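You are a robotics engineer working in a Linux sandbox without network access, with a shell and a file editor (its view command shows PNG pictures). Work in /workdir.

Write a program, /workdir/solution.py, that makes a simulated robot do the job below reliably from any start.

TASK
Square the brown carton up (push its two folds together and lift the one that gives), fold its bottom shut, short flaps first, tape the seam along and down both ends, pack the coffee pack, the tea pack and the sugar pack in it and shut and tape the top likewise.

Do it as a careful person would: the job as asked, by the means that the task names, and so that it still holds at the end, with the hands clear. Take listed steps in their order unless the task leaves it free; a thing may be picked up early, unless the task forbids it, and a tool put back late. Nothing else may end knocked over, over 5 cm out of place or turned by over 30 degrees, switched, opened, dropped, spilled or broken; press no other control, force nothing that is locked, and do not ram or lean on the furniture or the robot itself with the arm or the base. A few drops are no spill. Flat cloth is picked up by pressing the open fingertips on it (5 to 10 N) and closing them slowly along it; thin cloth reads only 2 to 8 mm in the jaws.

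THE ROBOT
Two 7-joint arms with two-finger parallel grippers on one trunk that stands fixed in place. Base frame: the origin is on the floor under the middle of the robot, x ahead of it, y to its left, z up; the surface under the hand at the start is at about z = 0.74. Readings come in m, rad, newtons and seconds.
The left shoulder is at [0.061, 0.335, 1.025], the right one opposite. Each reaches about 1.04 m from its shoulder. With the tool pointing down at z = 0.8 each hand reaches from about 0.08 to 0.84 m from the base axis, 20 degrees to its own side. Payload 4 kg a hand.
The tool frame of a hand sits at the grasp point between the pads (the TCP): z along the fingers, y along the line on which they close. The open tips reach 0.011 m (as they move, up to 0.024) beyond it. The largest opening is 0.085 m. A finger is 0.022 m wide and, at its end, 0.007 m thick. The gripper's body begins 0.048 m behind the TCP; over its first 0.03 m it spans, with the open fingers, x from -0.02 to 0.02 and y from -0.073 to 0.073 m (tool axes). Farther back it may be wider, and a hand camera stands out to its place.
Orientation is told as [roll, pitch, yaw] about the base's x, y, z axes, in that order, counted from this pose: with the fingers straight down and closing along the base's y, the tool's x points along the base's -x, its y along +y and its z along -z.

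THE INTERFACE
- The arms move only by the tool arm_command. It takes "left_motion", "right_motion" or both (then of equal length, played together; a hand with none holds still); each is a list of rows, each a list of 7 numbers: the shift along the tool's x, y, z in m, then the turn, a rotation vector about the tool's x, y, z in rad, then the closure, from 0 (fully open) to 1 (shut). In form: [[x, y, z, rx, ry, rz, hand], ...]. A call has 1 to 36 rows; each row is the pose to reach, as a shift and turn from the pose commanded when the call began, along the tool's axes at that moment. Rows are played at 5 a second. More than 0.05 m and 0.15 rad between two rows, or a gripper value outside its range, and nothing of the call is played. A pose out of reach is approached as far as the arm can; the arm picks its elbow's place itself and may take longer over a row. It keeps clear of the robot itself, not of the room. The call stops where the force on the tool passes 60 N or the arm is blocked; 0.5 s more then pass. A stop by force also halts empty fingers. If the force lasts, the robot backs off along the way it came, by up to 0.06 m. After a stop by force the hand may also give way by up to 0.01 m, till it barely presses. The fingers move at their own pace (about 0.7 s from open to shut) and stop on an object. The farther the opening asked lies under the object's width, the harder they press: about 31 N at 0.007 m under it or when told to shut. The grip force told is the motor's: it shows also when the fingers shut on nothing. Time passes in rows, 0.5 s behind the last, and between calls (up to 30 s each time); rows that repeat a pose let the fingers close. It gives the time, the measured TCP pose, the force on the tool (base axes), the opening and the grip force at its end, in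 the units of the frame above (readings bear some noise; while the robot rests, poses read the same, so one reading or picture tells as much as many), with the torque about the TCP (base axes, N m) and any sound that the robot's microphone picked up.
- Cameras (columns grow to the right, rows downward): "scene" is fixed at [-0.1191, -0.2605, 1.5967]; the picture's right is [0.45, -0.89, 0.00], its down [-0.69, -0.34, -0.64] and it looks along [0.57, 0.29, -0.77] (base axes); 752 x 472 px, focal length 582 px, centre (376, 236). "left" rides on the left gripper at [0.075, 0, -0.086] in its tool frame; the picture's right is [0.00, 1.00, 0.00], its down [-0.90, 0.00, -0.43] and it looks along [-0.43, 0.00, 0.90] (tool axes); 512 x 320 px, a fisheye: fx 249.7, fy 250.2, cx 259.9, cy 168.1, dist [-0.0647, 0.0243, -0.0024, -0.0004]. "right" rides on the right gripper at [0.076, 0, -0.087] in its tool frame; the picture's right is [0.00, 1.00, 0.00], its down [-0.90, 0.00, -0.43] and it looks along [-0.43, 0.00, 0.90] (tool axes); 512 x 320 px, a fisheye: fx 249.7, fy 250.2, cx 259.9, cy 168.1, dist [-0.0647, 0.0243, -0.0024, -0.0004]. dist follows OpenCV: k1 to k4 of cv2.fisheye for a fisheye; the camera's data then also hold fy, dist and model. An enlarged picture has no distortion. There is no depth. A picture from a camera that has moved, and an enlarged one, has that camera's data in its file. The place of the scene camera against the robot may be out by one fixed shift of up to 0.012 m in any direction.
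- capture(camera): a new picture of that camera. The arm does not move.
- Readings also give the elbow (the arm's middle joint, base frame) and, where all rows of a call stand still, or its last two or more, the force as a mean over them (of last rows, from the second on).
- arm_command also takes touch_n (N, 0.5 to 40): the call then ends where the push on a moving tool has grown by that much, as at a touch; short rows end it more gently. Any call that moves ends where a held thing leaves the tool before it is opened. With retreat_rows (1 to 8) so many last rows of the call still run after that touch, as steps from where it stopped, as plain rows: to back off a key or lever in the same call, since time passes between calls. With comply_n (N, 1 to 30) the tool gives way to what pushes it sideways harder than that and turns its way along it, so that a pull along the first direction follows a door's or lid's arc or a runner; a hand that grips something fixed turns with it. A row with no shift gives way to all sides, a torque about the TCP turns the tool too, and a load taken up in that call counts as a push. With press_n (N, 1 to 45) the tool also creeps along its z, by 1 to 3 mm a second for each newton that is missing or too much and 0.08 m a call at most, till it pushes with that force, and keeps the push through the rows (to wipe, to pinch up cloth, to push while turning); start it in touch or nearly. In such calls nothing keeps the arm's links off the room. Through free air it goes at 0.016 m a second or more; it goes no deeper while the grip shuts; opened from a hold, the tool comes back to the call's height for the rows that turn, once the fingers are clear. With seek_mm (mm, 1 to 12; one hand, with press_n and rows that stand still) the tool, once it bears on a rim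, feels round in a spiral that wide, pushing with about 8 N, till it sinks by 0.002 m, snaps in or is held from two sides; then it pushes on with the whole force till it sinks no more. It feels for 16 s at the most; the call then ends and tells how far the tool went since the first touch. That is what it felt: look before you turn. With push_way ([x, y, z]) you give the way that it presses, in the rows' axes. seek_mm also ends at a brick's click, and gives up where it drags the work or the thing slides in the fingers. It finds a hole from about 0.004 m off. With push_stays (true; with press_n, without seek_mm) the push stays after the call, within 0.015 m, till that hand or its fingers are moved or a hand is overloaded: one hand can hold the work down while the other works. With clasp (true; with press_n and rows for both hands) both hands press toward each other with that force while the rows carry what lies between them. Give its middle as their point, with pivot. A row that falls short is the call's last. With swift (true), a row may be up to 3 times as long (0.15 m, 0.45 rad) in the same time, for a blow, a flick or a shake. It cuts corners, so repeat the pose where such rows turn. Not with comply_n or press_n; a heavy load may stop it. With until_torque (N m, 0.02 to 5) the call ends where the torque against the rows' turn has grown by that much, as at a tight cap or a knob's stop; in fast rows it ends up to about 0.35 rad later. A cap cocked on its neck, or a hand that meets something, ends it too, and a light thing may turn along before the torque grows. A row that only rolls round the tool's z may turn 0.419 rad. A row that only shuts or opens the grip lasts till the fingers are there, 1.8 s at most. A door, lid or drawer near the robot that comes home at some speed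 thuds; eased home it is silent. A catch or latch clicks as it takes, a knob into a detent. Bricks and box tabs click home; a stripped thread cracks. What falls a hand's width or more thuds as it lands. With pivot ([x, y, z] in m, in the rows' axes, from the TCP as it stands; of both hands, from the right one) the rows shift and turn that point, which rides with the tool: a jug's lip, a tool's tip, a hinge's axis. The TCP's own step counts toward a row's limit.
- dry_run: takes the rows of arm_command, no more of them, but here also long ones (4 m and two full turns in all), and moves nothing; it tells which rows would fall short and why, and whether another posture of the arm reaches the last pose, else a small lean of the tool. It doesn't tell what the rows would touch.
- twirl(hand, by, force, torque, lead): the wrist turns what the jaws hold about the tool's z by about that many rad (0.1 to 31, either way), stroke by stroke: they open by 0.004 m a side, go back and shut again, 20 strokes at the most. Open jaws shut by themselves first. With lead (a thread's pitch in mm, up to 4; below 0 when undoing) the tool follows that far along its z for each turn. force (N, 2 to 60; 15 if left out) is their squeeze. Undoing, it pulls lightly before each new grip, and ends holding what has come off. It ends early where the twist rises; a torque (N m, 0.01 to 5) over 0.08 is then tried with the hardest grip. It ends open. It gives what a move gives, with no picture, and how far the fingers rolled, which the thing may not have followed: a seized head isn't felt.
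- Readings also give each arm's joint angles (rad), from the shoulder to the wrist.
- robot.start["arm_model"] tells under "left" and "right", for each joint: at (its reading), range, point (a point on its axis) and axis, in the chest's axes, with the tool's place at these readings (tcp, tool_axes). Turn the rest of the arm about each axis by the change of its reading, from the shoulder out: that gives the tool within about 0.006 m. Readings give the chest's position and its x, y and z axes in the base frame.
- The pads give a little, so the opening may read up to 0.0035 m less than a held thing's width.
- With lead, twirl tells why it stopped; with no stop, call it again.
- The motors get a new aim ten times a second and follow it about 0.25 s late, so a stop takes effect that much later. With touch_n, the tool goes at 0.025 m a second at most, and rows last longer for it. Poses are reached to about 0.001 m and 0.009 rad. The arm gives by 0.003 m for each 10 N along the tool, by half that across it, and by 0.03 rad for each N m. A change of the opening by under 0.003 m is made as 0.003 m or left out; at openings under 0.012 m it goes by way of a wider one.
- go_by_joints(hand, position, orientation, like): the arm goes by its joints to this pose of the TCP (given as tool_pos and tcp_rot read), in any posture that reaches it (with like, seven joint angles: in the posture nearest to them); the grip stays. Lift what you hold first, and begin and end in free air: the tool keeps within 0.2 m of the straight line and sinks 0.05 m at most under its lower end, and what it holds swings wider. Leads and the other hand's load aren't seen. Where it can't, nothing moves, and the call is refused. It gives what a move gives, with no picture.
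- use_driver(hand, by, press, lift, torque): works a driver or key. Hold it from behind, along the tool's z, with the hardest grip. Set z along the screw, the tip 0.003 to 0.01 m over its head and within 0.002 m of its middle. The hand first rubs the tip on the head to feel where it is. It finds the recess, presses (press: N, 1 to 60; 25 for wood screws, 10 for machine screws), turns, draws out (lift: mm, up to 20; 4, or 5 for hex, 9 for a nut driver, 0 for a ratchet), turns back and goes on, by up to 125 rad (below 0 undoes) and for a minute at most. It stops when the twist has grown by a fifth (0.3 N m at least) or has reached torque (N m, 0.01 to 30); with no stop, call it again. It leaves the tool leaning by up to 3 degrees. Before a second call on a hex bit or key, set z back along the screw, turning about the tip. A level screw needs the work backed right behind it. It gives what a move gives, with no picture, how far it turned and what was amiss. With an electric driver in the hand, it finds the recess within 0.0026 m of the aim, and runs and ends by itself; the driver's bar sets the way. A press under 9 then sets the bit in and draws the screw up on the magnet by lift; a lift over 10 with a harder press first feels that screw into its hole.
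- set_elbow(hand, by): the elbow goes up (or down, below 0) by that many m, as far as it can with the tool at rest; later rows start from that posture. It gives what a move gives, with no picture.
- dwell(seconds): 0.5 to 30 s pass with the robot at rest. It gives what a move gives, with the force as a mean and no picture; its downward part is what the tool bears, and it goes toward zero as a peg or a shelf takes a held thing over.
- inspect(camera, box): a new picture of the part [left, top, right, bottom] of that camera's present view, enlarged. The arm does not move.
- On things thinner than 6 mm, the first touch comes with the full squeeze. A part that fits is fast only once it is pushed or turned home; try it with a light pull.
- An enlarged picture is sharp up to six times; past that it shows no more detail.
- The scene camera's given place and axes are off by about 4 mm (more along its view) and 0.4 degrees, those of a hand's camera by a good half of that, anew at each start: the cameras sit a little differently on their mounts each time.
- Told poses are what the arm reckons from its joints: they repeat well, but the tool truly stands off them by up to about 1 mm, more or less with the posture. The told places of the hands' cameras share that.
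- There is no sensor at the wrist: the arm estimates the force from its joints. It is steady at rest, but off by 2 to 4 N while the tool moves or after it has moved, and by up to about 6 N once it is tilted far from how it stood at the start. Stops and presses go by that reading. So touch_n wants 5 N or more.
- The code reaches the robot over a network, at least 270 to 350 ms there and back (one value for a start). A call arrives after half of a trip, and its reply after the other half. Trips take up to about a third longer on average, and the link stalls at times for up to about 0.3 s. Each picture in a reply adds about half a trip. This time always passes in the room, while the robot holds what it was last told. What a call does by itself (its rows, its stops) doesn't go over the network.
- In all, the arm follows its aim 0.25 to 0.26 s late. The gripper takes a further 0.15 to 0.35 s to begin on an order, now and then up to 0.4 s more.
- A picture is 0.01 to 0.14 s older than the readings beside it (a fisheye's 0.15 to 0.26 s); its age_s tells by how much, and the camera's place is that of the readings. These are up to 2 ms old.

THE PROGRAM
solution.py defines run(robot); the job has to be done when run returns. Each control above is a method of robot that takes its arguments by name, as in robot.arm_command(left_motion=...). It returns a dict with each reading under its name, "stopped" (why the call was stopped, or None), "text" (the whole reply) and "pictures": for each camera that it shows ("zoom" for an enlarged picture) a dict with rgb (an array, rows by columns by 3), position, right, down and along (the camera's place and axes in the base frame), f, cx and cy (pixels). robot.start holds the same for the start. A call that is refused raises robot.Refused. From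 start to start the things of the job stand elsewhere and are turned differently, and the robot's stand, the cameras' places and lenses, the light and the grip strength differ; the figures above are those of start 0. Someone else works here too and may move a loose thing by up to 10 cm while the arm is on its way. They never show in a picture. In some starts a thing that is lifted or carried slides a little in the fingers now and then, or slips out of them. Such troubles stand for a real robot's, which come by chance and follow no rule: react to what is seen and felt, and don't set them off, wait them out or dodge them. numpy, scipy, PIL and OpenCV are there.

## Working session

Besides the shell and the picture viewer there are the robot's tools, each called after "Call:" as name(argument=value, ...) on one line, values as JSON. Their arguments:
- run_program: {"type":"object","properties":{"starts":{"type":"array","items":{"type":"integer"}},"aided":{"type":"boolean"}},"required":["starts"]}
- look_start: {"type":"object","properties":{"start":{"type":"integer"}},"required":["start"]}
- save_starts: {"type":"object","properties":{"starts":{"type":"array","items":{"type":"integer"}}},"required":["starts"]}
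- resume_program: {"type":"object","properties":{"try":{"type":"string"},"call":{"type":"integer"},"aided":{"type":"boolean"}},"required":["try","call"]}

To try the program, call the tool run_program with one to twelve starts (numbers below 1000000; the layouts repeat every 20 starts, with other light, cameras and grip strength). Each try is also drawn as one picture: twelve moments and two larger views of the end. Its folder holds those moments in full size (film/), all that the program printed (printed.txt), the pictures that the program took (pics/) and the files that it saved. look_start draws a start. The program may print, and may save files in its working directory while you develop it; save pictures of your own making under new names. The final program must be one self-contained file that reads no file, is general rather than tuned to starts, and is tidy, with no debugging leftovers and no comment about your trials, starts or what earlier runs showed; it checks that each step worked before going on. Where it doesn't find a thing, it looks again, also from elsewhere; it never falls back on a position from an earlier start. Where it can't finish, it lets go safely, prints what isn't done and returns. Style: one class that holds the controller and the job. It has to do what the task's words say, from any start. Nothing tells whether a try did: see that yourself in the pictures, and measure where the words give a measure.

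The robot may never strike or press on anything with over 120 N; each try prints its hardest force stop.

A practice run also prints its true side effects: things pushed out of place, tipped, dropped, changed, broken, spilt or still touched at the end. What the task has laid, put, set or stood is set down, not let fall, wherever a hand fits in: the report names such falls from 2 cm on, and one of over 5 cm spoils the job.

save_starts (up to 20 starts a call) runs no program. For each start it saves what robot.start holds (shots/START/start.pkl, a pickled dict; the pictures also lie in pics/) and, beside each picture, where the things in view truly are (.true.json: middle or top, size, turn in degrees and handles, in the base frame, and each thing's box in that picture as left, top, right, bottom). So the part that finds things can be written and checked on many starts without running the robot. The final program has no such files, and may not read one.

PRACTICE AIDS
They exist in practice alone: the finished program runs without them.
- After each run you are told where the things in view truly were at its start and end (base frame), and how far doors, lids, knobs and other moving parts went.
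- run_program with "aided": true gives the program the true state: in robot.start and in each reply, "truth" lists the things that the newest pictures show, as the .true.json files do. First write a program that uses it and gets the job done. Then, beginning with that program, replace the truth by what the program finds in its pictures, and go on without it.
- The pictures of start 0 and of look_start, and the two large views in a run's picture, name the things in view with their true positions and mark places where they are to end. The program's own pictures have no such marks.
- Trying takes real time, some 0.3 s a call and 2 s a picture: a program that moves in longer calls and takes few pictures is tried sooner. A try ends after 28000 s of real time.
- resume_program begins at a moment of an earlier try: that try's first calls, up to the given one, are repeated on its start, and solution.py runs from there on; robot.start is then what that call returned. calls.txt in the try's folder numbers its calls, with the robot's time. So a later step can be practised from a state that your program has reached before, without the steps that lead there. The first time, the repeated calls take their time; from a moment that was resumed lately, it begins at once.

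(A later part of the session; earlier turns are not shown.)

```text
start 218: the program ran to its end; ended at 1533 s after 518 calls; force stops 0; side effects: none; picture: runs/070_start218/film.png
truly, at the start (base frame, m): brown carton middle [0.442, -0.145, 0.742], turned -87.0 degrees; coffee pack middle [0.277, 0.098, 0.76], turned 50.0 degrees; brown carton inside top [0.398, -0.147, 0.813], turned -87.0 degrees; tea pack middle [0.392, 0.074, 0.759], turned 136.0 degrees; sugar pack middle [0.576, 0.069, 0.756], turned 178.0 degrees; brown carton left top flap middle [0.523, -0.111, 0.748], turned to 0.0 degrees (shut 90.0, open 0.0); brown carton back wall middle [0.449, -0.284, 0.751], turned to 178.0 degrees (shut 90.0, open 0.0); brown carton left wall middle [0.441, -0.115, 0.748], turned to 2.0 degrees (shut 90.0, open 0.0); brown carton back top flap middle [0.535, -0.28, 0.751], turned to 0.0 degrees (shut 90.0, open 0.0); brown carton back bottom flap middle [0.363, -0.289, 0.751], turned to 0.0 degrees (shut 90.0, open 0.0); brown carton front top flap middle [0.529, -0.14, 0.742], turned to 0.0 degrees (shut 90.0, open 0.0); carton leaflet middle [0.701, -0.279, 0.873], turned -91.0 degrees; brown carton left bottom flap middle [0.358, -0.119, 0.748], turned to 0.0 degrees (shut 90.0, open 0.0); brown carton front bottom flap middle [0.356, -0.149, 0.742], turned to 0.0 degrees (shut 90.0, open 0.0); red tape gun middle [0.423, -0.515, 0.769], turned -9.0 degrees; serving board middle [0.43, 0.365, 0.748], turned -90.0 degrees
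truly, at the end (base frame, m): brown carton right top flap middle [0.388, -0.227, 0.839], turned to 89.7 degrees (shut 90.0, open 0.0); brown carton left top flap middle [0.389, -0.095, 0.839], turned to 89.7 degrees (shut 90.0, open 0.0); brown carton right wall middle [0.388, -0.263, 0.792], turned to 90.2 degrees (shut 90.0, open 0.0); brown carton left wall middle [0.39, -0.059, 0.792], turned to 90.2 degrees (shut 90.0, open 0.0); brown carton front top flap middle [0.425, -0.162, 0.843], turned to 90.0 degrees (shut 90.0, open 0.0); brown carton back top flap middle [0.353, -0.16, 0.843], turned to 89.9 degrees (shut 90.0, open 0.0); red tape gun middle [0.427, -0.516, 0.769], turned -9.0 degrees; brown carton back wall middle [0.317, -0.16, 0.792], turned to 89.8 degrees (shut 90.0, open 0.0); carton leaflet middle [0.701, -0.279, 0.873], turned -91.0 degrees
truly, parts that move: brown carton left top flap turns from 90 (shut) to 0 (open) degrees: 0 at the start, 0 to 105.2 on the way, 89.7 at the end; brown carton back wall turns from 90 (shut) to 0 (open) degrees: 178 at the start, 45 to 178 on the way, 89.8 at the end; brown carton left wall turns from 90 (shut) to 0 (open) degrees: 2 at the start, 2 to 135 on the way, 90.2 at the end; brown carton back top flap turns from 90 (shut) to 0 (open) degrees: 0 at the start, -0.6 to 91.3 on the way, 89.9 at the end; brown carton back bottom flap turns from 90 (shut) to 0 (open) degrees: 0 at the start, 0 to 90.3 on the way, 90 at the end; brown carton front top flap turns from 90 (shut) to 0 (open) degrees: 0 at the start, -0.9 to 90.3 on the way, 90 at the end; brown carton left bottom flap turns from 90 (shut) to 0 (open) degrees: 0 at the start, 0 to 147.5 on the way, 89.7 at the end; brown carton front bottom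 flap turns from 90 (shut) to 0 (open) degrees: 0 at the start, 0 to 90.3 on the way, 90 at the end
Done: find the things
Done: make room for the carton
Done: square the carton up
Done: fold the bottom shut
Done: tape the bottom
Done: turn the carton upright
Done: pack the coffee, the tea and the sugar
Done: fold the top shut
Done: tape the top

start 219: the program ran to its end; ended at 1569 s after 547 calls; force stops 0; side effects: none; picture: runs/070_start219/film.png
truly, at the start (base frame, m): brown carton middle [0.458, -0.002, 0.742], turned -81.0 degrees; coffee pack middle [0.4, 0.173, 0.76], turned 105.0 degrees; brown carton inside top [0.414, -0.01, 0.813], turned -81.0 degrees; tea pack middle [0.643, 0.199, 0.759], turned -14.0 degrees; sugar pack middle [0.666, -0.033, 0.756], turned -90.0 degrees; brown carton back wall middle [0.48, -0.141, 0.751], turned to 178.0 degrees (shut 90.0, open 0.0); brown carton back top flap middle [0.566, -0.127, 0.751], turned to 0.0 degrees (shut 90.0, open 0.0); brown carton right wall middle [0.485, -0.171, 0.744], turned to 2.0 degrees (shut 90.0, open 0.0); brown carton right top flap middle [0.566, -0.157, 0.744], turned to -0.0 degrees (shut 90.0, open 0.0); brown carton back bottom flap middle [0.395, -0.154, 0.751], turned to 0.0 degrees (shut 90.0, open 0.0); brown carton right bottom flap middle [0.404, -0.183, 0.744], turned to -0.0 degrees (shut 90.0, open 0.0); red tape gun middle [0.552, -0.362, 0.769], turned 5.0 degrees; brown carton front top flap middle [0.543, 0.011, 0.742], turned to 0.0 degrees (shut 90.0, open 0.0); brown carton left wall middle [0.453, 0.027, 0.748], turned to 2.0 degrees (shut 90.0, open 0.0); brown carton left top flap middle [0.535, 0.04, 0.748], turned to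 0.0 degrees (shut 90.0, open 0.0); brown carton front bottom flap middle [0.373, -0.016, 0.742], turned to 0.0 degrees (shut 90.0, open 0.0)
truly, at the end (base frame, m): brown carton middle [0.522, -0.003, 0.792], turned -92.0 degrees; brown carton right top flap middle [0.448, -0.067, 0.839], turned to 89.9 degrees (shut 90.0, open 0.0); brown carton left top flap middle [0.452, 0.065, 0.839], turned to 89.9 degrees (shut 90.0, open 0.0); brown carton right wall middle [0.447, -0.103, 0.792], turned to 89.5 degrees (shut 90.0, open 0.0); brown carton left wall middle [0.453, 0.101, 0.792], turned to 89.5 degrees (shut 90.0, open 0.0); brown carton front top flap middle [0.486, -0.002, 0.843], turned to 90.2 degrees (shut 90.0, open 0.0); brown carton back top flap middle [0.414, -0.001, 0.843], turned to 90.2 degrees (shut 90.0, open 0.0); brown carton back wall middle [0.378, 0.0, 0.792], turned to 90.5 degrees (shut 90.0, open 0.0); red tape gun middle [0.549, -0.367, 0.769], turned 4.0 degrees; serving board middle [0.53, 0.465, 0.748], turned -90.0 degrees
truly, parts that move: brown carton back wall turns from 90 (shut) to 0 (open) degrees: 178 at the start, 45 to 178 on the way, 90.5 at the end; brown carton back top flap turns from 90 (shut) to 0 (open) degrees: 0 at the start, -0.4 to 91.3 on the way, 90.2 at the end; brown carton right wall turns from 90 (shut) to 0 (open) degrees: 2 at the start, 2 to 135 on the way, 89.5 at the end; brown carton right top flap turns from 90 (shut) to 0 (open) degrees: -0 at the start, -0 to 106.2 on the way, 89.9 at the end; brown carton back bottom flap turns from 90 (shut) to 0 (open) degrees: 0 at the start, 0 to 90.3 on the way, 90 at the end; brown carton right bottom flap turns from 90 (shut) to 0 (open) degrees: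 -0 at the start, -0 to 149 on the way, 89.7 at the end; brown carton front top flap turns from 90 (shut) to 0 (open) degrees: 0 at the start, -0.6 to 90.3 on the way, 90.2 at the end; brown carton left wall turns from 90 (shut) to 0 (open) degrees: 2 at the start, 2 to 135 on the way, 89.5 at the end
Done: find the things
Done: make room for the carton
Done: square the carton up
Done: fold the bottom shut
Done: tape the bottom
Done: turn the carton upright
Done: pack the coffee, the tea and the sugar
Done: fold the top shut
Done: tape the top

start 220: the program ran to its end; ended at 1628 s after 559 calls; force stops 0; side effects: none; picture: runs/070_start220/film.png
truly, at the start (base frame, m): brown carton middle [0.347, 0.003, 0.742], turned -96.0 degrees; coffee pack middle [0.525, 0.168, 0.76], turned -167.0 degrees; brown carton inside top [0.303, 0.008, 0.813], turned -96.0 degrees; tea pack middle [0.363, 0.199, 0.759], turned -129.0 degrees; sugar pack middle [0.533, 0.271, 0.756], turned 118.0 degrees; brown carton back top flap middle [0.417, -0.146, 0.751], turned to 0.0 degrees (shut 90.0, open 0.0); serving board middle [0.43, 0.515, 0.748], turned -90.0 degrees; brown carton back wall middle [0.331, -0.136, 0.751], turned to 178.0 degrees (shut 90.0, open 0.0); brown carton front top flap middle [0.433, -0.007, 0.742], turned to 0.0 degrees (shut 90.0, open 0.0); brown carton left top flap middle [0.432, 0.024, 0.748], turned to 0.0 degrees (shut 90.0, open 0.0); carton leaflet middle [0.706, -0.095, 0.873], turned -94.0 degrees; brown carton left wall middle [0.35, 0.033, 0.748], turned to 2.0 degrees (shut 90.0, open 0.0); brown carton back bottom flap middle [0.245, -0.126, 0.751], turned to 0.0 degrees (shut 90.0, open 0.0); red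 tape gun middle [0.405, -0.36, 0.769], turned 6.0 degrees; setting leaflet middle [0.734, 0.63, 0.873], turned -90.0 degrees; brown carton front bottom flap middle [0.261, 0.013, 0.742], turned to 0.0 degrees (shut 90.0, open 0.0)
truly, at the end (base frame, m): brown carton middle [0.467, 0.001, 0.792], turned -90.0 degrees; brown carton right top flap middle [0.394, -0.066, 0.839], turned to 89.9 degrees (shut 90.0, open 0.0); brown carton left top flap middle [0.395, 0.067, 0.839], turned to 89.9 degrees (shut 90.0, open 0.0); brown carton right wall middle [0.394, -0.101, 0.792], turned to 89.5 degrees (shut 90.0, open 0.0); brown carton back top flap middle [0.359, 0.0, 0.843], turned to 90.2 degrees (shut 90.0, open 0.0); brown carton left wall middle [0.395, 0.102, 0.792], turned to 89.5 degrees (shut 90.0, open 0.0); brown carton front top flap middle [0.431, 0.001, 0.843], turned to 90.2 degrees (shut 90.0, open 0.0); red tape gun middle [0.407, -0.362, 0.769], turned 6.0 degrees; brown carton back wall middle [0.323, 0.0, 0.792], turned to 90.5 degrees (shut 90.0, open 0.0); carton leaflet middle [0.706, -0.095, 0.873], turned -94.0 degrees
truly, parts that move: brown carton back top flap turns from 90 (shut) to 0 (open) degrees: 0 at the start, -0.1 to 91.3 on the way, 90.2 at the end; brown carton back wall turns from 90 (shut) to 0 (open) degrees: 178 at the start, 45 to 178 on the way, 90.5 at the end; brown carton front top flap turns from 90 (shut) to 0 (open) degrees: 0 at the start, -1.2 to 90.3 on the way, 90.2 at the end; brown carton left top flap turns from 90 (shut) to 0 (open) degrees: 0 at the start, 0 to 105.1 on the way, 89.9 at the end; brown carton left wall turns from 90 (shut) to 0 (open) degrees: 2 at the start, 2 to 135 on the way,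 89.5 at the end; brown carton back bottom flap turns from 90 (shut) to 0 (open) degrees: 0 at the start, 0 to 90.3 on the way, 90 at the end; brown carton front bottom flap turns from 90 (shut) to 0 (open) degrees: 0 at the start, 0 to 90.3 on the way, 90 at the end; brown carton left bottom flap turns from 90 (shut) to 0 (open) degrees: 0 at the start, 0 to 148.1 on the way, 89.7 at the end
Done: find the things
Done: make room for the carton
Done: square the carton up
Done: fold the bottom shut
Done: tape the bottom
Done: turn the carton upright
Done: pack the coffee, the tea and the sugar
Done: fold the top shut
Done: tape the top

start 221: the program ran to its end; ended at 1622 s after 557 calls; force stops 0; side effects: none; picture: runs/070_start221/film.png
truly, at the start (base frame, m): brown carton middle [0.387, -0.133, 0.742], turned -69.0 degrees; coffee pack middle [0.378, 0.068, 0.76], turned 88.0 degrees; brown carton inside top [0.346, -0.15, 0.813], turned -69.0 degrees; tea pack middle [0.363, 0.184, 0.759], turned -127.0 degrees; sugar pack middle [0.497, 0.082, 0.756], turned 101.0 degrees; brown carton back top flap middle [0.518, -0.232, 0.751], turned to 0.0 degrees (shut 90.0, open 0.0); brown carton back wall middle [0.438, -0.264, 0.751], turned to 178.0 degrees (shut 90.0, open 0.0); red tape gun middle [0.53, -0.482, 0.769], turned 3.0 degrees; brown carton back bottom flap middle [0.358, -0.295, 0.751], turned to 0.0 degrees (shut 90.0, open 0.0); carton leaflet middle [0.745, -0.109, 0.873], turned -98.0 degrees; brown carton front top flap middle [0.468, -0.102, 0.742], turned to 0.0 degrees (shut 90.0, open 0.0); brown carton left top flap middle [0.453, -0.075, 0.748], turned to 0.0 degrees (shut 90.0, open 0.0); brown carton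 left wall middle [0.376, -0.105, 0.748], turned to 2.0 degrees (shut 90.0, open 0.0); brown carton front bottom flap middle [0.307, -0.165, 0.742], turned to 0.0 degrees (shut 90.0, open 0.0); brown carton left bottom flap middle [0.299, -0.135, 0.748], turned to 0.0 degrees (shut 90.0, open 0.0)
truly, at the end (base frame, m): brown carton middle [0.511, -0.116, 0.792], turned -91.0 degrees; brown carton left top flap middle [0.44, -0.049, 0.839], turned to 89.9 degrees (shut 90.0, open 0.0); brown carton right top flap middle [0.438, -0.181, 0.839], turned to 89.9 degrees (shut 90.0, open 0.0); brown carton left wall middle [0.441, -0.013, 0.792], turned to 89.8 degrees (shut 90.0, open 0.0); brown carton right wall middle [0.437, -0.217, 0.792], turned to 89.8 degrees (shut 90.0, open 0.0); brown carton back top flap middle [0.403, -0.115, 0.843], turned to 90.2 degrees (shut 90.0, open 0.0); brown carton front top flap middle [0.475, -0.116, 0.843], turned to 90.2 degrees (shut 90.0, open 0.0); brown carton back wall middle [0.367, -0.114, 0.792], turned to 90.2 degrees (shut 90.0, open 0.0); red tape gun middle [0.529, -0.481, 0.769], turned 4.0 degrees; carton leaflet middle [0.745, -0.109, 0.873], turned -98.0 degrees
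truly, parts that move: brown carton back top flap turns from 90 (shut) to 0 (open) degrees: 0 at the start, 0 to 91.4 on the way, 90.2 at the end; brown carton back wall turns from 90 (shut) to 0 (open) degrees: 178 at the start, 45 to 178 on the way, 90.2 at the end; brown carton back bottom flap turns from 90 (shut) to 0 (open) degrees: 0 at the start, 0 to 90.3 on the way, 90 at the end; brown carton front top flap turns from 90 (shut) to 0 (open) degrees: 0 at the start, -0.7 to 90.3 on the way, 90.2 at the end; brown carton left top flap turns from 90 (shut) to 0 (open) degrees: 0 at the start, 0 to 105.3 on the way, 89.9 at the end; brown carton left wall turns from 90 (shut) to 0 (open) degrees: 2 at the start, 2 to 135 on the way, 89.8 at the end; brown carton front bottom flap turns from 90 (shut) to 0 (open) degrees: 0 at the start, 0 to 90.3 on the way, 90 at the end; brown carton left bottom flap turns from 90 (shut) to 0 (open) degrees: 0 at the start, 0 to 148.2 on the way, 89.7 at the end
Done: find the things
Done: make room for the carton
Done: square the carton up
Done: fold the bottom shut
Done: tape the bottom
Done: turn the carton upright
Done: pack the coffee, the tea and the sugar
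Done: fold the top shut
Done: tape the top

start 222: the program ran to its end; ended at 1583 s after 536 calls; force stops 0; side effects: none; picture: runs/070_start222/film.png
truly, at the start (base frame, m): brown carton middle [0.597, -0.014, 0.742], turned -86.0 degrees; coffee pack middle [0.437, 0.176, 0.76], turned 91.0 degrees; brown carton inside top [0.552, -0.017, 0.813], turned -86.0 degrees; tea pack middle [0.696, 0.23, 0.759], turned -75.0 degrees; sugar pack middle [0.563, 0.228, 0.756], turned -179.0 degrees; brown carton back bottom flap middle [0.52, -0.16, 0.751], turned to 0.0 degrees (shut 90.0, open 0.0); brown carton back wall middle [0.607, -0.154, 0.751], turned to 178.0 degrees (shut 90.0, open 0.0); red tape gun middle [0.537, -0.336, 0.769], turned 3.0 degrees; brown carton front bottom flap middle [0.511, -0.02, 0.742], turned to 0.0 degrees (shut 90.0, open 0.0); brown carton back top flap middle [0.693, -0.148, 0.751], turned to 0.0 degrees (shut 90.0, open 0.0); brown carton left bottom flap middle [0.513, 0.01, 0.748], turned to 0.0 degrees (shut 90.0, open 0.0); brown carton left wall middle [0.595, 0.016, 0.748], turned to 2.0 degrees (shut 90.0, open 0.0); serving board middle [0.58, 0.515, 0.748], turned -90.0 degrees; brown carton front top flap middle [0.683, -0.008, 0.742], turned to 0.0 degrees (shut 90.0, open 0.0); carton leaflet middle [0.834, -0.115, 0.873], turned -86.0 degrees; brown carton left top flap middle [0.677, 0.022, 0.748], turned to 0.0 degrees (shut 90.0, open 0.0)
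truly, at the end (base frame, m): brown carton middle [0.551, 0.022, 0.792], turned -89.0 degrees; brown carton right top flap middle [0.481, -0.043, 0.839], turned to 89.9 degrees (shut 90.0, open 0.0); brown carton left top flap middle [0.477, 0.089, 0.839], turned to 89.9 degrees (shut 90.0, open 0.0); brown carton left wall middle [0.478, 0.124, 0.792], turned to 91.4 degrees (shut 90.0, open 0.0); brown carton right wall middle [0.481, -0.079, 0.792], turned to 91.4 degrees (shut 90.0, open 0.0); brown carton front top flap middle [0.516, 0.021, 0.843], turned to 90.2 degrees (shut 90.0, open 0.0); brown carton back top flap middle [0.443, 0.024, 0.843], turned to 90.2 degrees (shut 90.0, open 0.0); brown carton back wall middle [0.408, 0.023, 0.792], turned to 88.6 degrees (shut 90.0, open 0.0); red tape gun middle [0.536, -0.339, 0.769], turned 2.0 degrees; carton leaflet middle [0.834, -0.115, 0.873], turned -86.0 degrees
truly, parts that move: brown carton back bottom flap turns from 90 (shut) to 0 (open) degrees: 0 at the start, 0 to 90.3 on the way, 90 at the end; brown carton back wall turns from 90 (shut) to 0 (open) degrees: 178 at the start, 45 to 178 on the way, 88.6 at the end; brown carton front bottom flap turns from 90 (shut) to 0 (open) degrees: 0 at the start, 0 to 90.3 on the way, 90 at the end; brown carton back top flap turns from 90 (shut) to 0 (open) degrees: 0 at the start, -1.5 to 90.3 on the way, 90.2 at the end; brown carton left bottom flap turns from 90 (shut) to 0 (open) degrees: 0 at the start, 0 to 148.6 on the way, 89.7 at the end; brown carton left wall turns from 90 (shut) to 0 (open) degrees: 2 at the start, 2 to 135 on the way, 91.4 at the end; brown carton front top flap turns from 90 (shut) to 0 (open) degrees: 0 at the start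, -1.3 to 91 on the way, 90.2 at the end; brown carton left top flap turns from 90 (shut) to 0 (open) degrees: 0 at the start, 0 to 105.1 on the way, 89.9 at the end
Done: find the things
Done: make room for the carton
Done: square the carton up
Done: fold the bottom shut
Done: tape the bottom
Done: turn the carton upright
Done: pack the coffee, the tea and the sugar
Done: fold the top shut
Done: tape the top

start 223: the program ran to its end; ended at 1626 s after 560 calls; force stops 0; side effects: none; picture: runs/070_start223/film.png
truly, at the start (base frame, m): brown carton middle [0.479, -0.249, 0.742], turned -82.0 degrees; coffee pack middle [0.444, 0.131, 0.76], turned -164.0 degrees; brown carton inside top [0.435, -0.255, 0.813], turned -82.0 degrees; tea pack middle [0.608, -0.086, 0.759], turned 145.0 degrees; sugar pack middle [0.475, -0.057, 0.756], turned 156.0 degrees; brown carton back wall middle [0.499, -0.387, 0.751], turned to 178.0 degrees (shut 90.0, open 0.0); brown carton right wall middle [0.503, -0.417, 0.744], turned to 2.0 degrees (shut 90.0, open 0.0); brown carton back bottom flap middle [0.413, -0.4, 0.751], turned to 0.0 degrees (shut 90.0, open 0.0); brown carton back top flap middle [0.584, -0.375, 0.751], turned to 0.0 degrees (shut 90.0, open 0.0); brown carton right bottom flap middle [0.421, -0.429, 0.744], turned to -0.0 degrees (shut 90.0, open 0.0); brown carton right top flap middle [0.585, -0.405, 0.744], turned to -0.0 degrees (shut 90.0, open 0.0); red tape gun middle [0.522, -0.583, 0.769], turned 1.0 degrees; brown carton left wall middle [0.474, -0.219, 0.748], turned to 2.0 degrees (shut 90.0, open 0.0); brown carton front bottom flap middle [0.393, -0.261, 0.742], turned to 0.0 degrees (shut 90.0, open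 0.0); brown carton front top flap middle [0.564, -0.237, 0.742], turned to 0.0 degrees (shut 90.0, open 0.0); brown carton left bottom flap middle [0.393, -0.231, 0.748], turned to 0.0 degrees (shut 90.0, open 0.0)
truly, at the end (base frame, m): brown carton middle [0.521, -0.145, 0.792], turned -91.0 degrees; brown carton left top flap middle [0.451, -0.077, 0.839], turned to 89.9 degrees (shut 90.0, open 0.0); brown carton right top flap middle [0.448, -0.21, 0.839], turned to 89.9 degrees (shut 90.0, open 0.0); brown carton left wall middle [0.452, -0.042, 0.792], turned to 89.4 degrees (shut 90.0, open 0.0); brown carton right wall middle [0.447, -0.245, 0.792], turned to 89.4 degrees (shut 90.0, open 0.0); brown carton front top flap middle [0.486, -0.144, 0.843], turned to 90.2 degrees (shut 90.0, open 0.0); brown carton back top flap middle [0.413, -0.143, 0.843], turned to 90.2 degrees (shut 90.0, open 0.0); brown carton back wall middle [0.378, -0.142, 0.792], turned to 90.6 degrees (shut 90.0, open 0.0); red tape gun middle [0.517, -0.59, 0.769], turned 2.0 degrees
truly, parts that move: brown carton back wall turns from 90 (shut) to 0 (open) degrees: 178 at the start, 45 to 178 on the way, 90.6 at the end; brown carton right wall turns from 90 (shut) to 0 (open) degrees: 2 at the start, 2 to 135 on the way, 89.4 at the end; brown carton back bottom flap turns from 90 (shut) to 0 (open) degrees: 0 at the start, 0 to 90.3 on the way, 90 at the end; brown carton back top flap turns from 90 (shut) to 0 (open) degrees: 0 at the start, -0.7 to 91.3 on the way, 90.2 at the end; brown carton right bottom flap turns from 90 (shut) to 0 (open) degrees: -0 at the start, -0 to 149.8 on the way, 89.7 at the end; brown carton right top flap turns from 90 (shut) to 0 (open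) degrees: -0 at the start, -0 to 105.8 on the way, 89.9 at the end; brown carton left wall turns from 90 (shut) to 0 (open) degrees: 2 at the start, 2 to 135 on the way, 89.4 at the end; brown carton front bottom flap turns from 90 (shut) to 0 (open) degrees: 0 at the start, 0 to 90.3 on the way, 90 at the end
Done: find the things
Done: make room for the carton
Done: square the carton up
Done: fold the bottom shut
Done: tape the bottom
Done: turn the carton upright
Done: pack the coffee, the tea and the sugar
Done: fold the top shut
Done: tape the top
```

```bash
cd /workdir && cat runs/070_start213/printed.txt; tail -60 runs/070_start213/calls.txt | cut -c1-220; ls runs/070_start213/pics | tail -40; ls runs/070_start213/film
```

```text
Done: find the things
Done: make room for the carton
Done: square the carton up
Done: fold the bottom shut
The hands look for the tape gun, because the right hand lost what it held.
Stopped, because the gun is nowhere to be seen. Not done: tape the bottom; turn the carton upright; pack the coffee, the tea and the sugar; fold the top shut; tape the top
225 614.2 s arm_command
226 614.5 s capture
227 614.9 s capture
228 618.3 s go_by_joints
229 621.5 s go_by_joints
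230 622.7 s arm_command
231 623.0 s capture
232 623.4 s capture
233 627.1 s go_by_joints
234 628.0 s arm_command
235 642.5 s go_by_joints
236 644.3 s arm_command
237 651.1 s arm_command
238 653.1 s arm_command
239 658.2 s arm_command
240 660.1 s arm_command
241 662.9 s arm_command
242 664.1 s arm_command
243 666.1 s go_by_joints
244 676.2 s go_by_joints
245 677.8 s arm_command
246 678.1 s capture
247 678.6 s capture
248 683.0 s go_by_joints
249 686.1 s go_by_joints
250 687.1 s arm_command
251 687.4 s capture
252 687.8 s capture
253 691.1 s go_by_joints
254 692.1 s arm_command
255 699.0 s go_by_joints
256 702.6 s go_by_joints
257 703.6 s arm_command
258 703.9 s capture
259 704.3 s capture
260 707.5 s go_by_joints
261 710.5 s go_by_joints
262 711.5 s arm_command
263 711.7 s capture
264 712.2 s capture
265 718.1 s go_by_joints
266 720.8 s go_by_joints
267 721.8 s arm_command
268 722.0 s capture
269 722.5 s capture
270 725.8 s go_by_joints
271 728.4 s go_by_joints
272 729.4 s arm_command
273 729.6 s capture
274 730.1 s capture
275 736.1 s go_by_joints
276 739.9 s go_by_joints
277 740.9 s arm_command
278 741.2 s capture
279 741.6 s capture
280 746.0 s go_by_joints
281 749.1 s go_by_joints
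282 750.1 s arm_command
283 750.4 s capture
284 750.8 s capture
267_left.json
267_left.png
268_right.json
268_right.png
272_left.json
272_left.png
273_right.json
273_right.png
289_left.json
289_left.png
290_right.json
290_right.png
294_left.json
294_left.png
295_right.json
295_right.png
302_left.json
302_left.png
303_right.json
303_right.png
307_left.json
307_left.png
308_right.json
308_right.png
312_left.json
312_left.png
313_right.json
313_right.png
317_left.json
317_left.png
318_right.json
318_right.png
323_left.json
323_left.png
324_right.json
324_right.png
328_left.json
328_left.png
329_right.json
329_right.png
00_0s.png
01_42s.png
02_70s.png
03_103s.png
04_131s.png
05_168s.png
06_222s.png
07_283s.png
08_379s.png
09_502s.png
10_627s.png
11_751s.png
```

View /workdir/runs/070_start213/film.png

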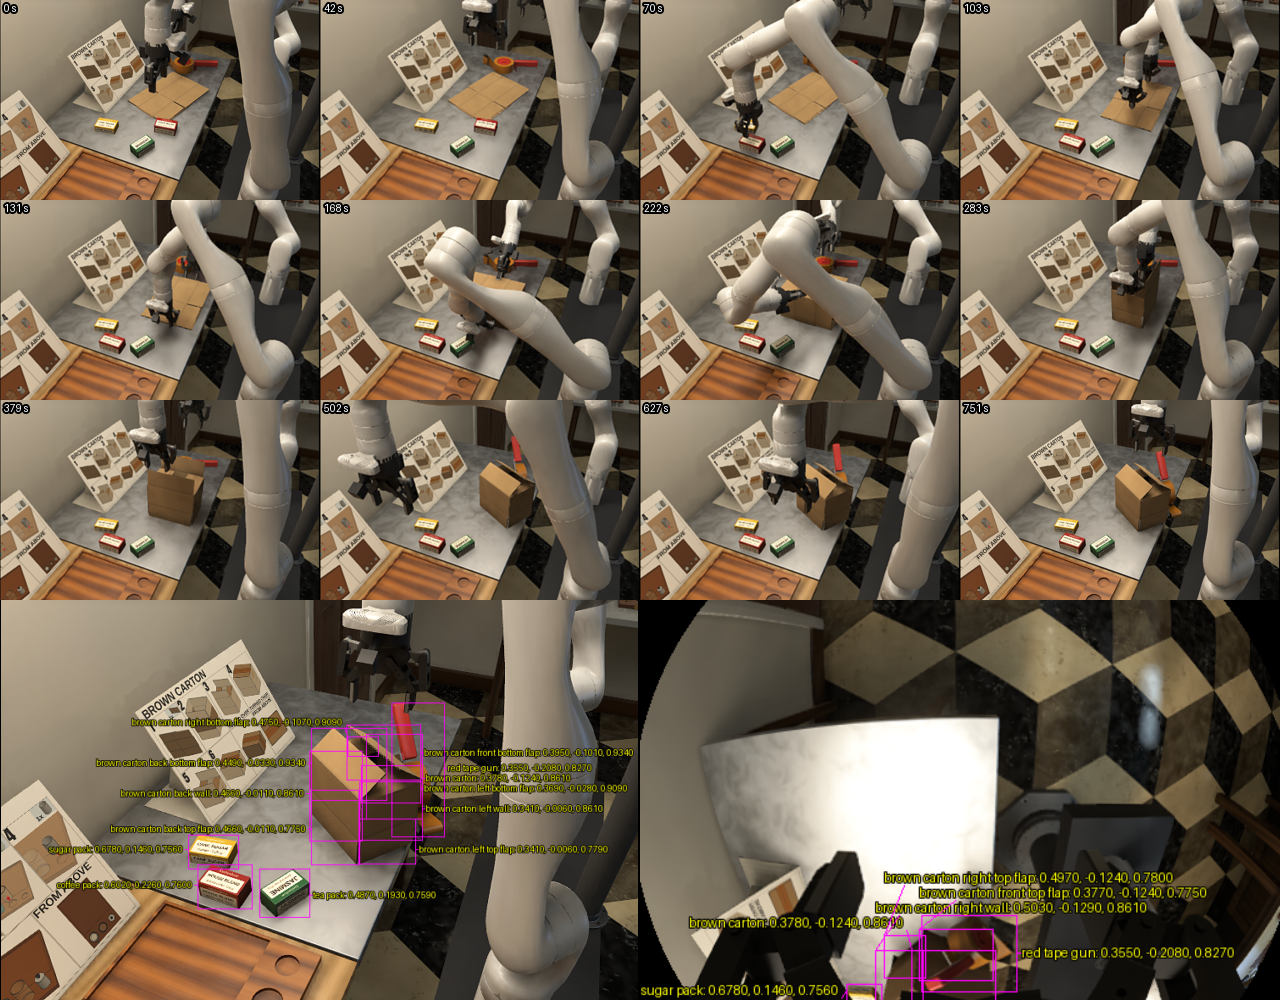

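```bash
cd /workdir && sed -n 420,800p solution.py
```

```text
    def follow(self, poses, speed=0.2, spin=0.6, **options):
        """Lead hands together through lists of poses, at so many m and rad a second; tell if a touch ended it."""
        rows = {hand: [] for hand in poses}
        last = {hand: (self.p[hand], self.R[hand], self.g[hand]) for hand in poses}
        for group in zip(*poses.values()):
            legs = {}
            for hand, pose in zip(poses, group):
                p, R, g = last[hand]
                last[hand] = (pose[0], pose[1], pose[2] if len(pose) > 2 else g)
                legs[hand] = (p, R, pose[0] - p, rotvec(pose[1] @ R.T))
            seconds = max(max(np.linalg.norm(shift) / speed, np.linalg.norm(w) / spin)
                          for _, _, shift, w in legs.values())
            count = max(1, int(np.ceil(5 * seconds - 1e-6)))
            for hand, (p, R, shift, w) in legs.items():
                rows[hand] += [(p + shift * s, Rotation.from_rotvec(w * s).as_matrix() @ R, last[hand][2])
                               for s in np.arange(1, count + 1) / count]
        played, touched = self.play({hand: r[:36] for hand, r in rows.items()}, options)
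        rest = {hand: r[played:] for hand, r in rows.items() if r[played:]}
        return self.follow(rest, speed, spin, **options) if rest and not touched else touched

    def play(self, rows, options):
        """Send one call's rows; tell how many were played and if a touch ended them."""
        def row(hand, p, R, opening):
            return np.r_[(p - self.p[hand]) @ self.R[hand], rotvec(self.R[hand].T @ R), closure(opening)].tolist()

        motions = {hand + "_motion": [row(hand, *pose) for pose in poses] for hand, poses in rows.items()}
        reply = self.call("arm_command", **motions, **options)
        stop = reply["stopped"] or ""
        self.heard += re.findall(r"rip|snap", " ".join(re.findall(r"heard: .*", reply["text"])))
        for hand, r in rows.items():
            self.p[hand], self.R[hand], self.g[hand] = r[-1]
            if stop or "push_way" in options or hand + " hand out of reach" in reply["text"]:
                self.resync(hand)
        for hand in HANDS:
            if stop and np.linalg.norm(self.p[hand] - self.measured(hand)[0]) > 0.0025:
                self.resync(hand)       # a stop ends the press of both hands
            if self.opening(hand) < self.held[hand] - 0.006:
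                self.held[hand] = 0.0
                raise Slipped(f"the {hand} hand lost what it held")
        if "left the tool" in stop:     # the jaws show no loss, so only a thing that they pressed on was let go
            return int(re.search(r"row (\d+)", stop).group(1)) - 1, False
        if stop and "touch_n" not in options:
            raise Failed(stop)
        return 36, bool(stop)

    def move(self, hand, *poses, **options):
        return self.follow({hand: poses}, **options)

    def both(self, poses, **options):
        """Lead both hands through the poses that a function gives for each."""
        return self.follow({hand: poses(hand) for hand in HANDS}, **options)

    def shift(self, hand, by, **options):
        return self.move(hand, (self.p[hand] + by, self.R[hand]), **options)

    def spread(self, apart, up, **options):
        """Move both hands away from each other, and up."""
        self.both(lambda h: [(self.p[h] + apart * SIDE[h] * Y + up * Z, self.R[h])], **options)

    def jaws(self, hand, opening):
        self.move(hand, (self.p[hand], self.R[hand], opening))

    def grip(self, hand, width):
        """Close on a thing of that width, which leaning jaws take askew; tell if it is there."""
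        self.jaws(hand, width - 0.012)
        if -0.005 < self.opening(hand) - width < 0.003 + 0.035 * abs(self.R[hand][2, 1]):
            self.held[hand] = width
        return bool(self.held[hand])

    def release(self, hand, opening):
        self.held[hand] = 0.0
        self.jaws(hand, opening)

    def stand_aside(self, hand):
        self.approach({hand: [(vec(0.38, 0.33 * SIDE[hand], CLEAR + 0.02), axes(-Z, SIDE[hand] * Y), 0.085)]})

    # ---- seeing

    def look(self, hand):
        return self.balanced(dict(self.call("capture", camera=hand)["pictures"][hand], hand=hand))

    def balanced(self, view):
        """A view with its colours smoothed and freed of the camera's cast."""
        rgb = cv2.GaussianBlur(view["rgb"].astype(np.float32), (0, 0), 0.6) + 2
        return dict(view, colour=(rgb / (255 * self.cast[view["hand"]])).astype(np.float32))

    def look_from(self, x, left, right, lean=0):
        """A view from each hand, both turned toward the middle."""
        height = CLEAR + 0.05 - 0.004 * lean
        self.approach({hand: [(vec(x, y, height), leaning(SIDE[hand] * Y, lean, SIDE[hand] * Y), 0.085)]
                       for hand, y in zip(HANDS, (left, right))})
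        return [self.look(hand) for hand in HANDS]

    def look_at(self, place):
        """Two views of a place, from its left and its right."""
        return self.look_from(min(place[0], 0.53), max(place[1] + 0.2, -0.02), min(place[1] - 0.2, 0.02), 10)

    def sweep(self, x, wider=0.0):
        """Four views that cover the table."""
        return self.look_from(x, 0.32 + wider, -0.24 - wider) + self.look_from(x, 0.06, -0.52 - wider)

    def footprint(self, name, margin=0.0):
        """The cells of the map that a thing covers."""
        place = self.places[name]
        if name == "gun":
            parts = [((-0.191, -0.04), (0, -0.014)), ((0, -0.075), (0.122, 0))]
            cells = distance_from(place) < 0.055
        else:
            half = vec(*PACKS[name][1][:2]) / 2 if name in PACKS else vec(0.121, 0.171)
            parts, cells = [(-half, half)], False
        for low, high in parts:
            cells = cells | patch(place, low, high)
        return distance_to(cells) <= margin

    def best_stance(self, name, views, area):
        """The best place, score and stance of a pack; one that fell may be on its side, its end or another pack."""
        colour, (length, width, height) = PACKS[name]
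        stances = [(length, width, height, 0), (length, height, width, 0), (height, width, length, 0),
                   (length, width, height, 0.04)]
        area = area & ~self.footprint("gun", 0.03) & (self.reach(GRID) < 0.9)
        return max(((*best_place(views, colour, block(*stance), 0.05, area, fill=0.025), stance)
                    for stance in stances[:4 if name in self.fallen else 1]), key=lambda f: f[1])

    def find(self, name, views, within=True):
        """Note where the flat carton, the gun or a pack shows in these views and cells of the map; tell if it does."""
        area = self.bench & within
        if name == "gun":
            for self.upturned in (False, True):
                place, score = best_place(views, "red", gun_outline(self.upturned), 0.07, area, np.pi)
                found = score > 0.7
                if found:
                    break
        elif name in PACKS:
            place, score, stance = self.best_stance(name, views, area)
            found = score > (0.55 if len(views) == 1 else 0.42)
            if found:
                self.stances[name] = stance
        else:
            place, score = best_place(views, "brown", block(0.241, 0.339, 0.006, step=0.02), 0.24, area)
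            found = score > 0.5
        if found:
            self.places[name] = place
        return found

    def look_closely(self, hand, name):
        """Find a thing under a hand; against glare, look again from a little to either side."""
        if self.find(name, [self.look(hand)]):
            return True
        p, R, views = self.p[hand], self.R[hand], []
        for aside in (0.05, -0.05):
            self.move(hand, (p + 0.07 * Z, R), (p + 0.07 * Z + aside * R[:, 1], R))
            views.append(self.look(hand))
        self.move(hand, (p + 0.07 * Z, R), (p, R))
        return self.find(name, views)

    def search(self, name):
        """Look for a thing all over the table, from its middle, then farther out, then nearer."""
        if not any(self.find(name, self.sweep(x, wider)) for x, wider in SWEEPS):
            raise Failed(f"the {name} is nowhere to be seen")

    def find_carton(self, rim, yaw):
        """The place of the standing carton, expected at the work spot with this yaw, and the views of it."""
        def refined(skew):
            better = fit(views, soft, walls_outline(rim, skew), place, 0.018, 0.1)[0]
            return rating(views, soft, walls_outline(rim, skew), better, 0.002), tuple(better)

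        guess, walls = vec(*self.spot[:2], yaw), walls_outline(rim)
        for aside in (0, -0.07, 0.07):
            views = self.look_at(guess + aside * X)
            images = [tint(view, "brown") for view in views]
            soft = [cv2.GaussianBlur(image, (0, 0), 1.6) for image in images]
            place = fit(views, images, walls, guess, 0.024, 0.12)[0]
            if rating(views, images, walls, place) < 1.15:
                guesses = guess + np.mgrid[-1:2, -1:2, 0:2].reshape(3, -1).T * vec(0.08, 0.08, np.pi / 2)
                place = max([place, *(fit(views, images, walls, g, 0.045, np.pi / 4)[0] for g in guesses)],
                            key=lambda p: rating(views, images, walls, p))
            if rating(views, images, walls, place) > 0.9:
                x, y, turned = max(map(refined, np.linspace(-0.05, 0.05, 5)))[1]
                return vec(x, y, yaw + wrap(turned - yaw)), views
        raise Failed("the carton does not stand as it should")

    def carton_shape(self, outlines, guess):
        """Look around the work spot; the key of the outline that suits the carton (0 if none does) and its place."""
        for aside in (0, -0.11, 0.11):
            views = self.look_at(self.spot + aside * X)
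            images = [tint(view, "brown") for view in views]
            places = {key: fit(views, images, outlines[key], guess + aside * X, 0.07, 0.3)[0] for key in outlines}
            scores = {key: rating(views, images, outlines[key], places[key]) for key in outlines}
            best = max(scores, key=scores.get)
            if scores[best] > 0.75:
                return best, places[best]
        return 0, guess

    def learn_casts(self, views):
        """Take each camera's colour cast from the grey that it sees on the table; the views freed of it."""
        for hand in HANDS:
            pixels = np.vstack([sample(view, view["rgb"], GRID[40:130, 60:240]).reshape(-1, 3)
                                for view in views if view["hand"] == hand])
            low, high = pixels.min(1), pixels.max(1)
            grey = pixels[(high < 248) & (low > 70) & (low > 0.8 * high)].astype(float)
            if len(grey):
                self.cast[hand] = np.median(grey / grey.mean(1, keepdims=True), 0)
        return [self.balanced(view) for view in views]

    def survey(self):
        """Map the table top and find the things on it."""
        for x, wider in SWEEPS:
            views = self.learn_casts(self.sweep(x, wider))
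            edge, bare = bare_top(views)
            columns = GRID[0, bare[GRID[:, 0, 0] < edge + 0.45].sum(0) > 30, 1]
            if len(columns) >= 20:
                break
        else:
            raise Failed("the table top is not to be seen")
        self.bench = (GRID[..., 0] > edge) & (GRID[..., 1] >= columns.min()) & (GRID[..., 1] <= columns.max())
        for name in ("flat carton", "gun", *PACKS):
            if not self.find(name, views):
                self.search(name)
            bare |= self.footprint(name, 0.005 if name == "flat carton" else 0.025)
        self.room = (morph(bare, cv2.MORPH_CLOSE, 7) > 0) & self.bench
        self.tall = ~self.room & (GRID[..., 0] > edge + 0.25) & (GRID[..., 1] < columns.max() - 0.03)

    # ---- making room

    def choose_spot(self):
        """Choose where the carton will stand: in reach of both arms, off the edge, the gun and what stands behind."""
        beside_gun = GRID[self.footprint("gun")][:, 1].max() + 0.3
        edge = GRID[self.bench][:, 0].min()
        x = max(0.45, edge + 0.125)
        for _ in range(2):
            y = max(beside_gun, 0.383 - np.sqrt(0.655 ** 2 - (x - 0.06) ** 2))
            behind = GRID[self.tall & (abs(GRID[..., 1] - y + 0.05) < 0.15)][:, 0].min(initial=1.0)
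            farthest = np.sqrt(0.68 ** 2 - (0.335 - abs(y)) ** 2) - 0.085
            x = max(min(x, behind - 0.22, farthest), edge + 0.1, 0.39)
        self.spot = vec(x, y, TABLE)

    def flat_goal(self):
        """Where the flat carton has to lie so that it opens out on the work spot."""
        return vec(self.spot[0], self.spot[1] - 0.07, 0)

    def plan_slide(self):
        """Places through which the flat carton gets to the work spot without touching the gun or what stands behind."""
        start, goal = self.places["flat carton"], self.flat_goal()
        gap = distance_to(self.tall | self.footprint("gun"))
        rim, edge = block(0.242, 0.342, 0, step=0.02)[:, 0], GRID[self.bench][:, 0].min()
        paths = []
        for dx, dy, share in np.mgrid[-3:4, -3:4, 0:3].reshape(3, -1).T:
            via = vec(*(start + goal)[:2] / 2 + 0.025 * vec(dx, dy), start[2] * share / 2)
            paths.append(np.vstack([np.linspace(start, via, 7), np.linspace(via, goal, 7)[1:]]))

        def cost(path):
            near = np.maximum(0, 0.02 - lookup(gap, [on_table(place, rim) for place in path]))
            steps = np.diff(path, axis=0) * vec(1, 1, 0.15)
            return (300 * (near.max(1) ** 2).sum() + np.linalg.norm(steps, axis=1).sum()
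                    + np.maximum(0, edge + 0.11 - path[:, 0]).sum())
        self.slide_path = min(paths, key=cost)

    def trouble(self, name):
        """For each cell of the map, how badly a pack would stand there: above zero where it must not."""
        ahead, beside = GRID[..., 0] - self.spot[0], GRID[..., 1] - self.spot[1]
        needed = ((abs(ahead) < 0.12) & (beside < 0.14)) | (beside < 0.04)
        for place in self.slide_path:
            needed |= patch(place, (-0.121, -0.171), (0.121, 0.171))
        lacks = [0.06 - distance_to(needed), self.reach(GRID) - 0.68, 0.2 - self.reach(GRID)]
        lacks += [0.105 - distance_from(self.places[other]) for other in PACKS if other != name]
        return np.max(lacks, 0)

    def gap_to_others(self, name):
        """For each cell of the map, the distance to the other packs."""
        return distance_to(np.any([self.footprint(other) for other in PACKS if other != name], 0))

    def finger_room(self, name):
        """How far the other packs are from where the fingers come down beside this one."""
        return lookup(self.gap_to_others(name), on_table(self.places[name], [(0, -0.04, 0), (0, 0.04, 0)])).min()

    def parking(self, name):
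        """The errand that takes a pack out of the way, where it is easy to take again and leaves room for the rest."""
        inside = cv2.erode(distance_to(~self.room), np.ones((9, 1), np.uint8))
        cost = (30 * np.maximum(0, self.trouble(name) + 0.01) + 10 * np.maximum(0, 0.035 - inside)
                + 10 * np.maximum(0, 0.09 - distance_to(self.tall)))
        free = (cost < 0.05).astype(np.float32)
        left_over = free.sum() - cv2.boxFilter(free, -1, (41, 41), normalize=False)
        cost += 4 / (30 + left_over) + 0.3 * np.maximum(0, 0.1 - inside) + 0.1 * distance_from(self.places[name])
        offsets = (-0.012, 0.012) if self.in_carton(name) else (0,)
        target = vec(*GRID.reshape(-1, 3)[cost.argmin(), :2], 0)
        return target, 0.0, [(end, offset) for end in (0, np.pi) for offset in offsets]

    def make_room(self):
        """Choose the work spot and move the packs that are in the way."""
        self.gun_home = self.places["gun"]
        self.choose_spot()
        self.plan_slide()
        self.stand_aside("right")
        for tries in range(12):
            astray = [name for name in PACKS
                      if name in self.fallen or lookup(self.trouble(name), self.places[name]) > 0.003 * tries]
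            if not astray:
                return
            name = max(astray, key=self.finger_room)
            self.carry(name, self.parking)
            self.find(name, [self.look("left")])
        raise Failed("the packs could not be moved out of the way")

    # ---- the packs

    def carton_cells(self):
        """The cells of the map that the open carton covers, once it stands ready for the packs."""
        if "carton" not in self.places:
            return np.zeros_like(self.bench)
        return patch(self.places["carton"], (-LONG, -SHORT), (LONG, SHORT))

    def in_carton(self, name):
        return bool(lookup(self.carton_cells(), self.places[name]))

    def flat(self, name):
        """Whether a pack lies on one of its broad faces."""
        return self.stances[name][:3] == PACKS[name][1]

    def headroom(self):
        """For each cell of the map, the distance to the carton's walls or to what stands behind."""
        return np.minimum(distance_to(self.tall), abs(distance_to(self.carton_cells())))

    def pack_route(self, name, target, landing, choices):
        """Poses of the left hand: over a pack, gripping it, on the way, and setting it down at the height `landing`.

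        Each choice tells how far the camera's side ends turned from the target, and how far toward that side the grip
        is. A pack that stands on its side or end is set down so tilted that it comes to lie flat. Into the carton it
        goes nearer to the middle, and out to the end wall only below the rim.
        """
        place, (length, width, height, floor) = self.places[name], self.stances[name]
        lean, room = self.lean_to_reach("left", on_table(place)), self.headroom()
        air = 0.2 if lookup(distance_to(self.carton_cells()), np.linspace(place, target)).min() < 0.08 else 0.07
        up, tilt = max(height - 0.005, 0.035), 0 if self.flat(name) else rad(43)
        landing += up * np.cos(tilt) + min(length, width) / 2 * np.sin(tilt)
        inward = 0.25 * vec(*(self.places["carton"] - target)[:2], 0) if lookup(self.carton_cells(), target) else 0
        routes = []
        for facing in (place[2], place[2] + np.pi):
            first = lean @ axes(-Z, heading(facing))
            pitch = turn(Y, np.arcsin(first[2, 0]))
            for end, offset in choices:
                a = on_table(place, (floor + 2 * BOARD * self.in_carton(name) + up) * Z) + offset * heading(facing)
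                b = on_table(target, landing * Z) + offset * heading(target[2] + end)
                gaps = lookup(room, a + np.outer((0, 0.04, 0.08), heading(facing)))
                cramped = np.maximum(0, vec(0.065, 0.04, 0.04) - gaps).sum()
                for swing in (target[2] + end - facing) % (2 * np.pi) - vec(0, 2 * np.pi):
                    way = [(p, self.lean_to_reach("left", p) @ axes(-Z, heading(facing + swing * k / 4)))
                           for k, p in enumerate(np.linspace(a + air * Z, vec(*(b + inward)[:2], a[2] + air), 5))]
                    last = axes(-Z, heading(facing + swing)) @ turn(X if length > width else Y, tilt) @ pitch
                    route = [(a - 0.13 * first[:, 2], first), (a, first), *way[:4], (way[4][0], last),
                             (b + inward + 0.065 * Z, last), (b + 0.046 * Z, last), (b, last)]
                    if abs(swing) < 1.5 * np.pi:
                        routes.append((self.posture("left", route)[1] + 50 * cramped + 0.05 * abs(swing), route))
        return min(routes, key=lambda r: r[0])[1]

    def strayed(self, name):
        """Look at a pack from close above; how far it is from where it was expected, or None if that is much."""
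        expected, stance = self.places[name], self.stances[name]
        if not self.look_closely("left", name):
            return self.search(name)
        off = vec(*(self.places[name] - expected)[:2], wrap(self.places[name][2] - expected[2]))
        return off if (abs(off) < (0.012, 0.012, 0.15)).all() and self.stances[name] == stance else None

    def take(self, name, route):
        """Grip a pack at the beginning of a route; tell if it is held."""
        width = self.stances[name][1]
        opening = width + (0.012 if self.in_carton(name) else 0.02)
        self.approach({"left": [route[0] + (opening,), *route[1:]]})
        off = self.strayed(name)
        if off is None:
            return False
        route[:3] = [(p + vec(*off[:2], 0), turn(Z, off[2]) @ R) for p, R in route[:3]]
        if not self.move("left", *route[:2], touch_n=12) and self.grip("left", width):
            return True
        self.release("left", opening)
        self.move("left", route[0], speed=0.1)
        if self.strayed(name) is not None:
            self.nudge(name)
        return False

    def nudge(self, name):
        """Press on a pack that the jaws cannot get at, and slide it toward the carton's middle or toward more room."""
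```

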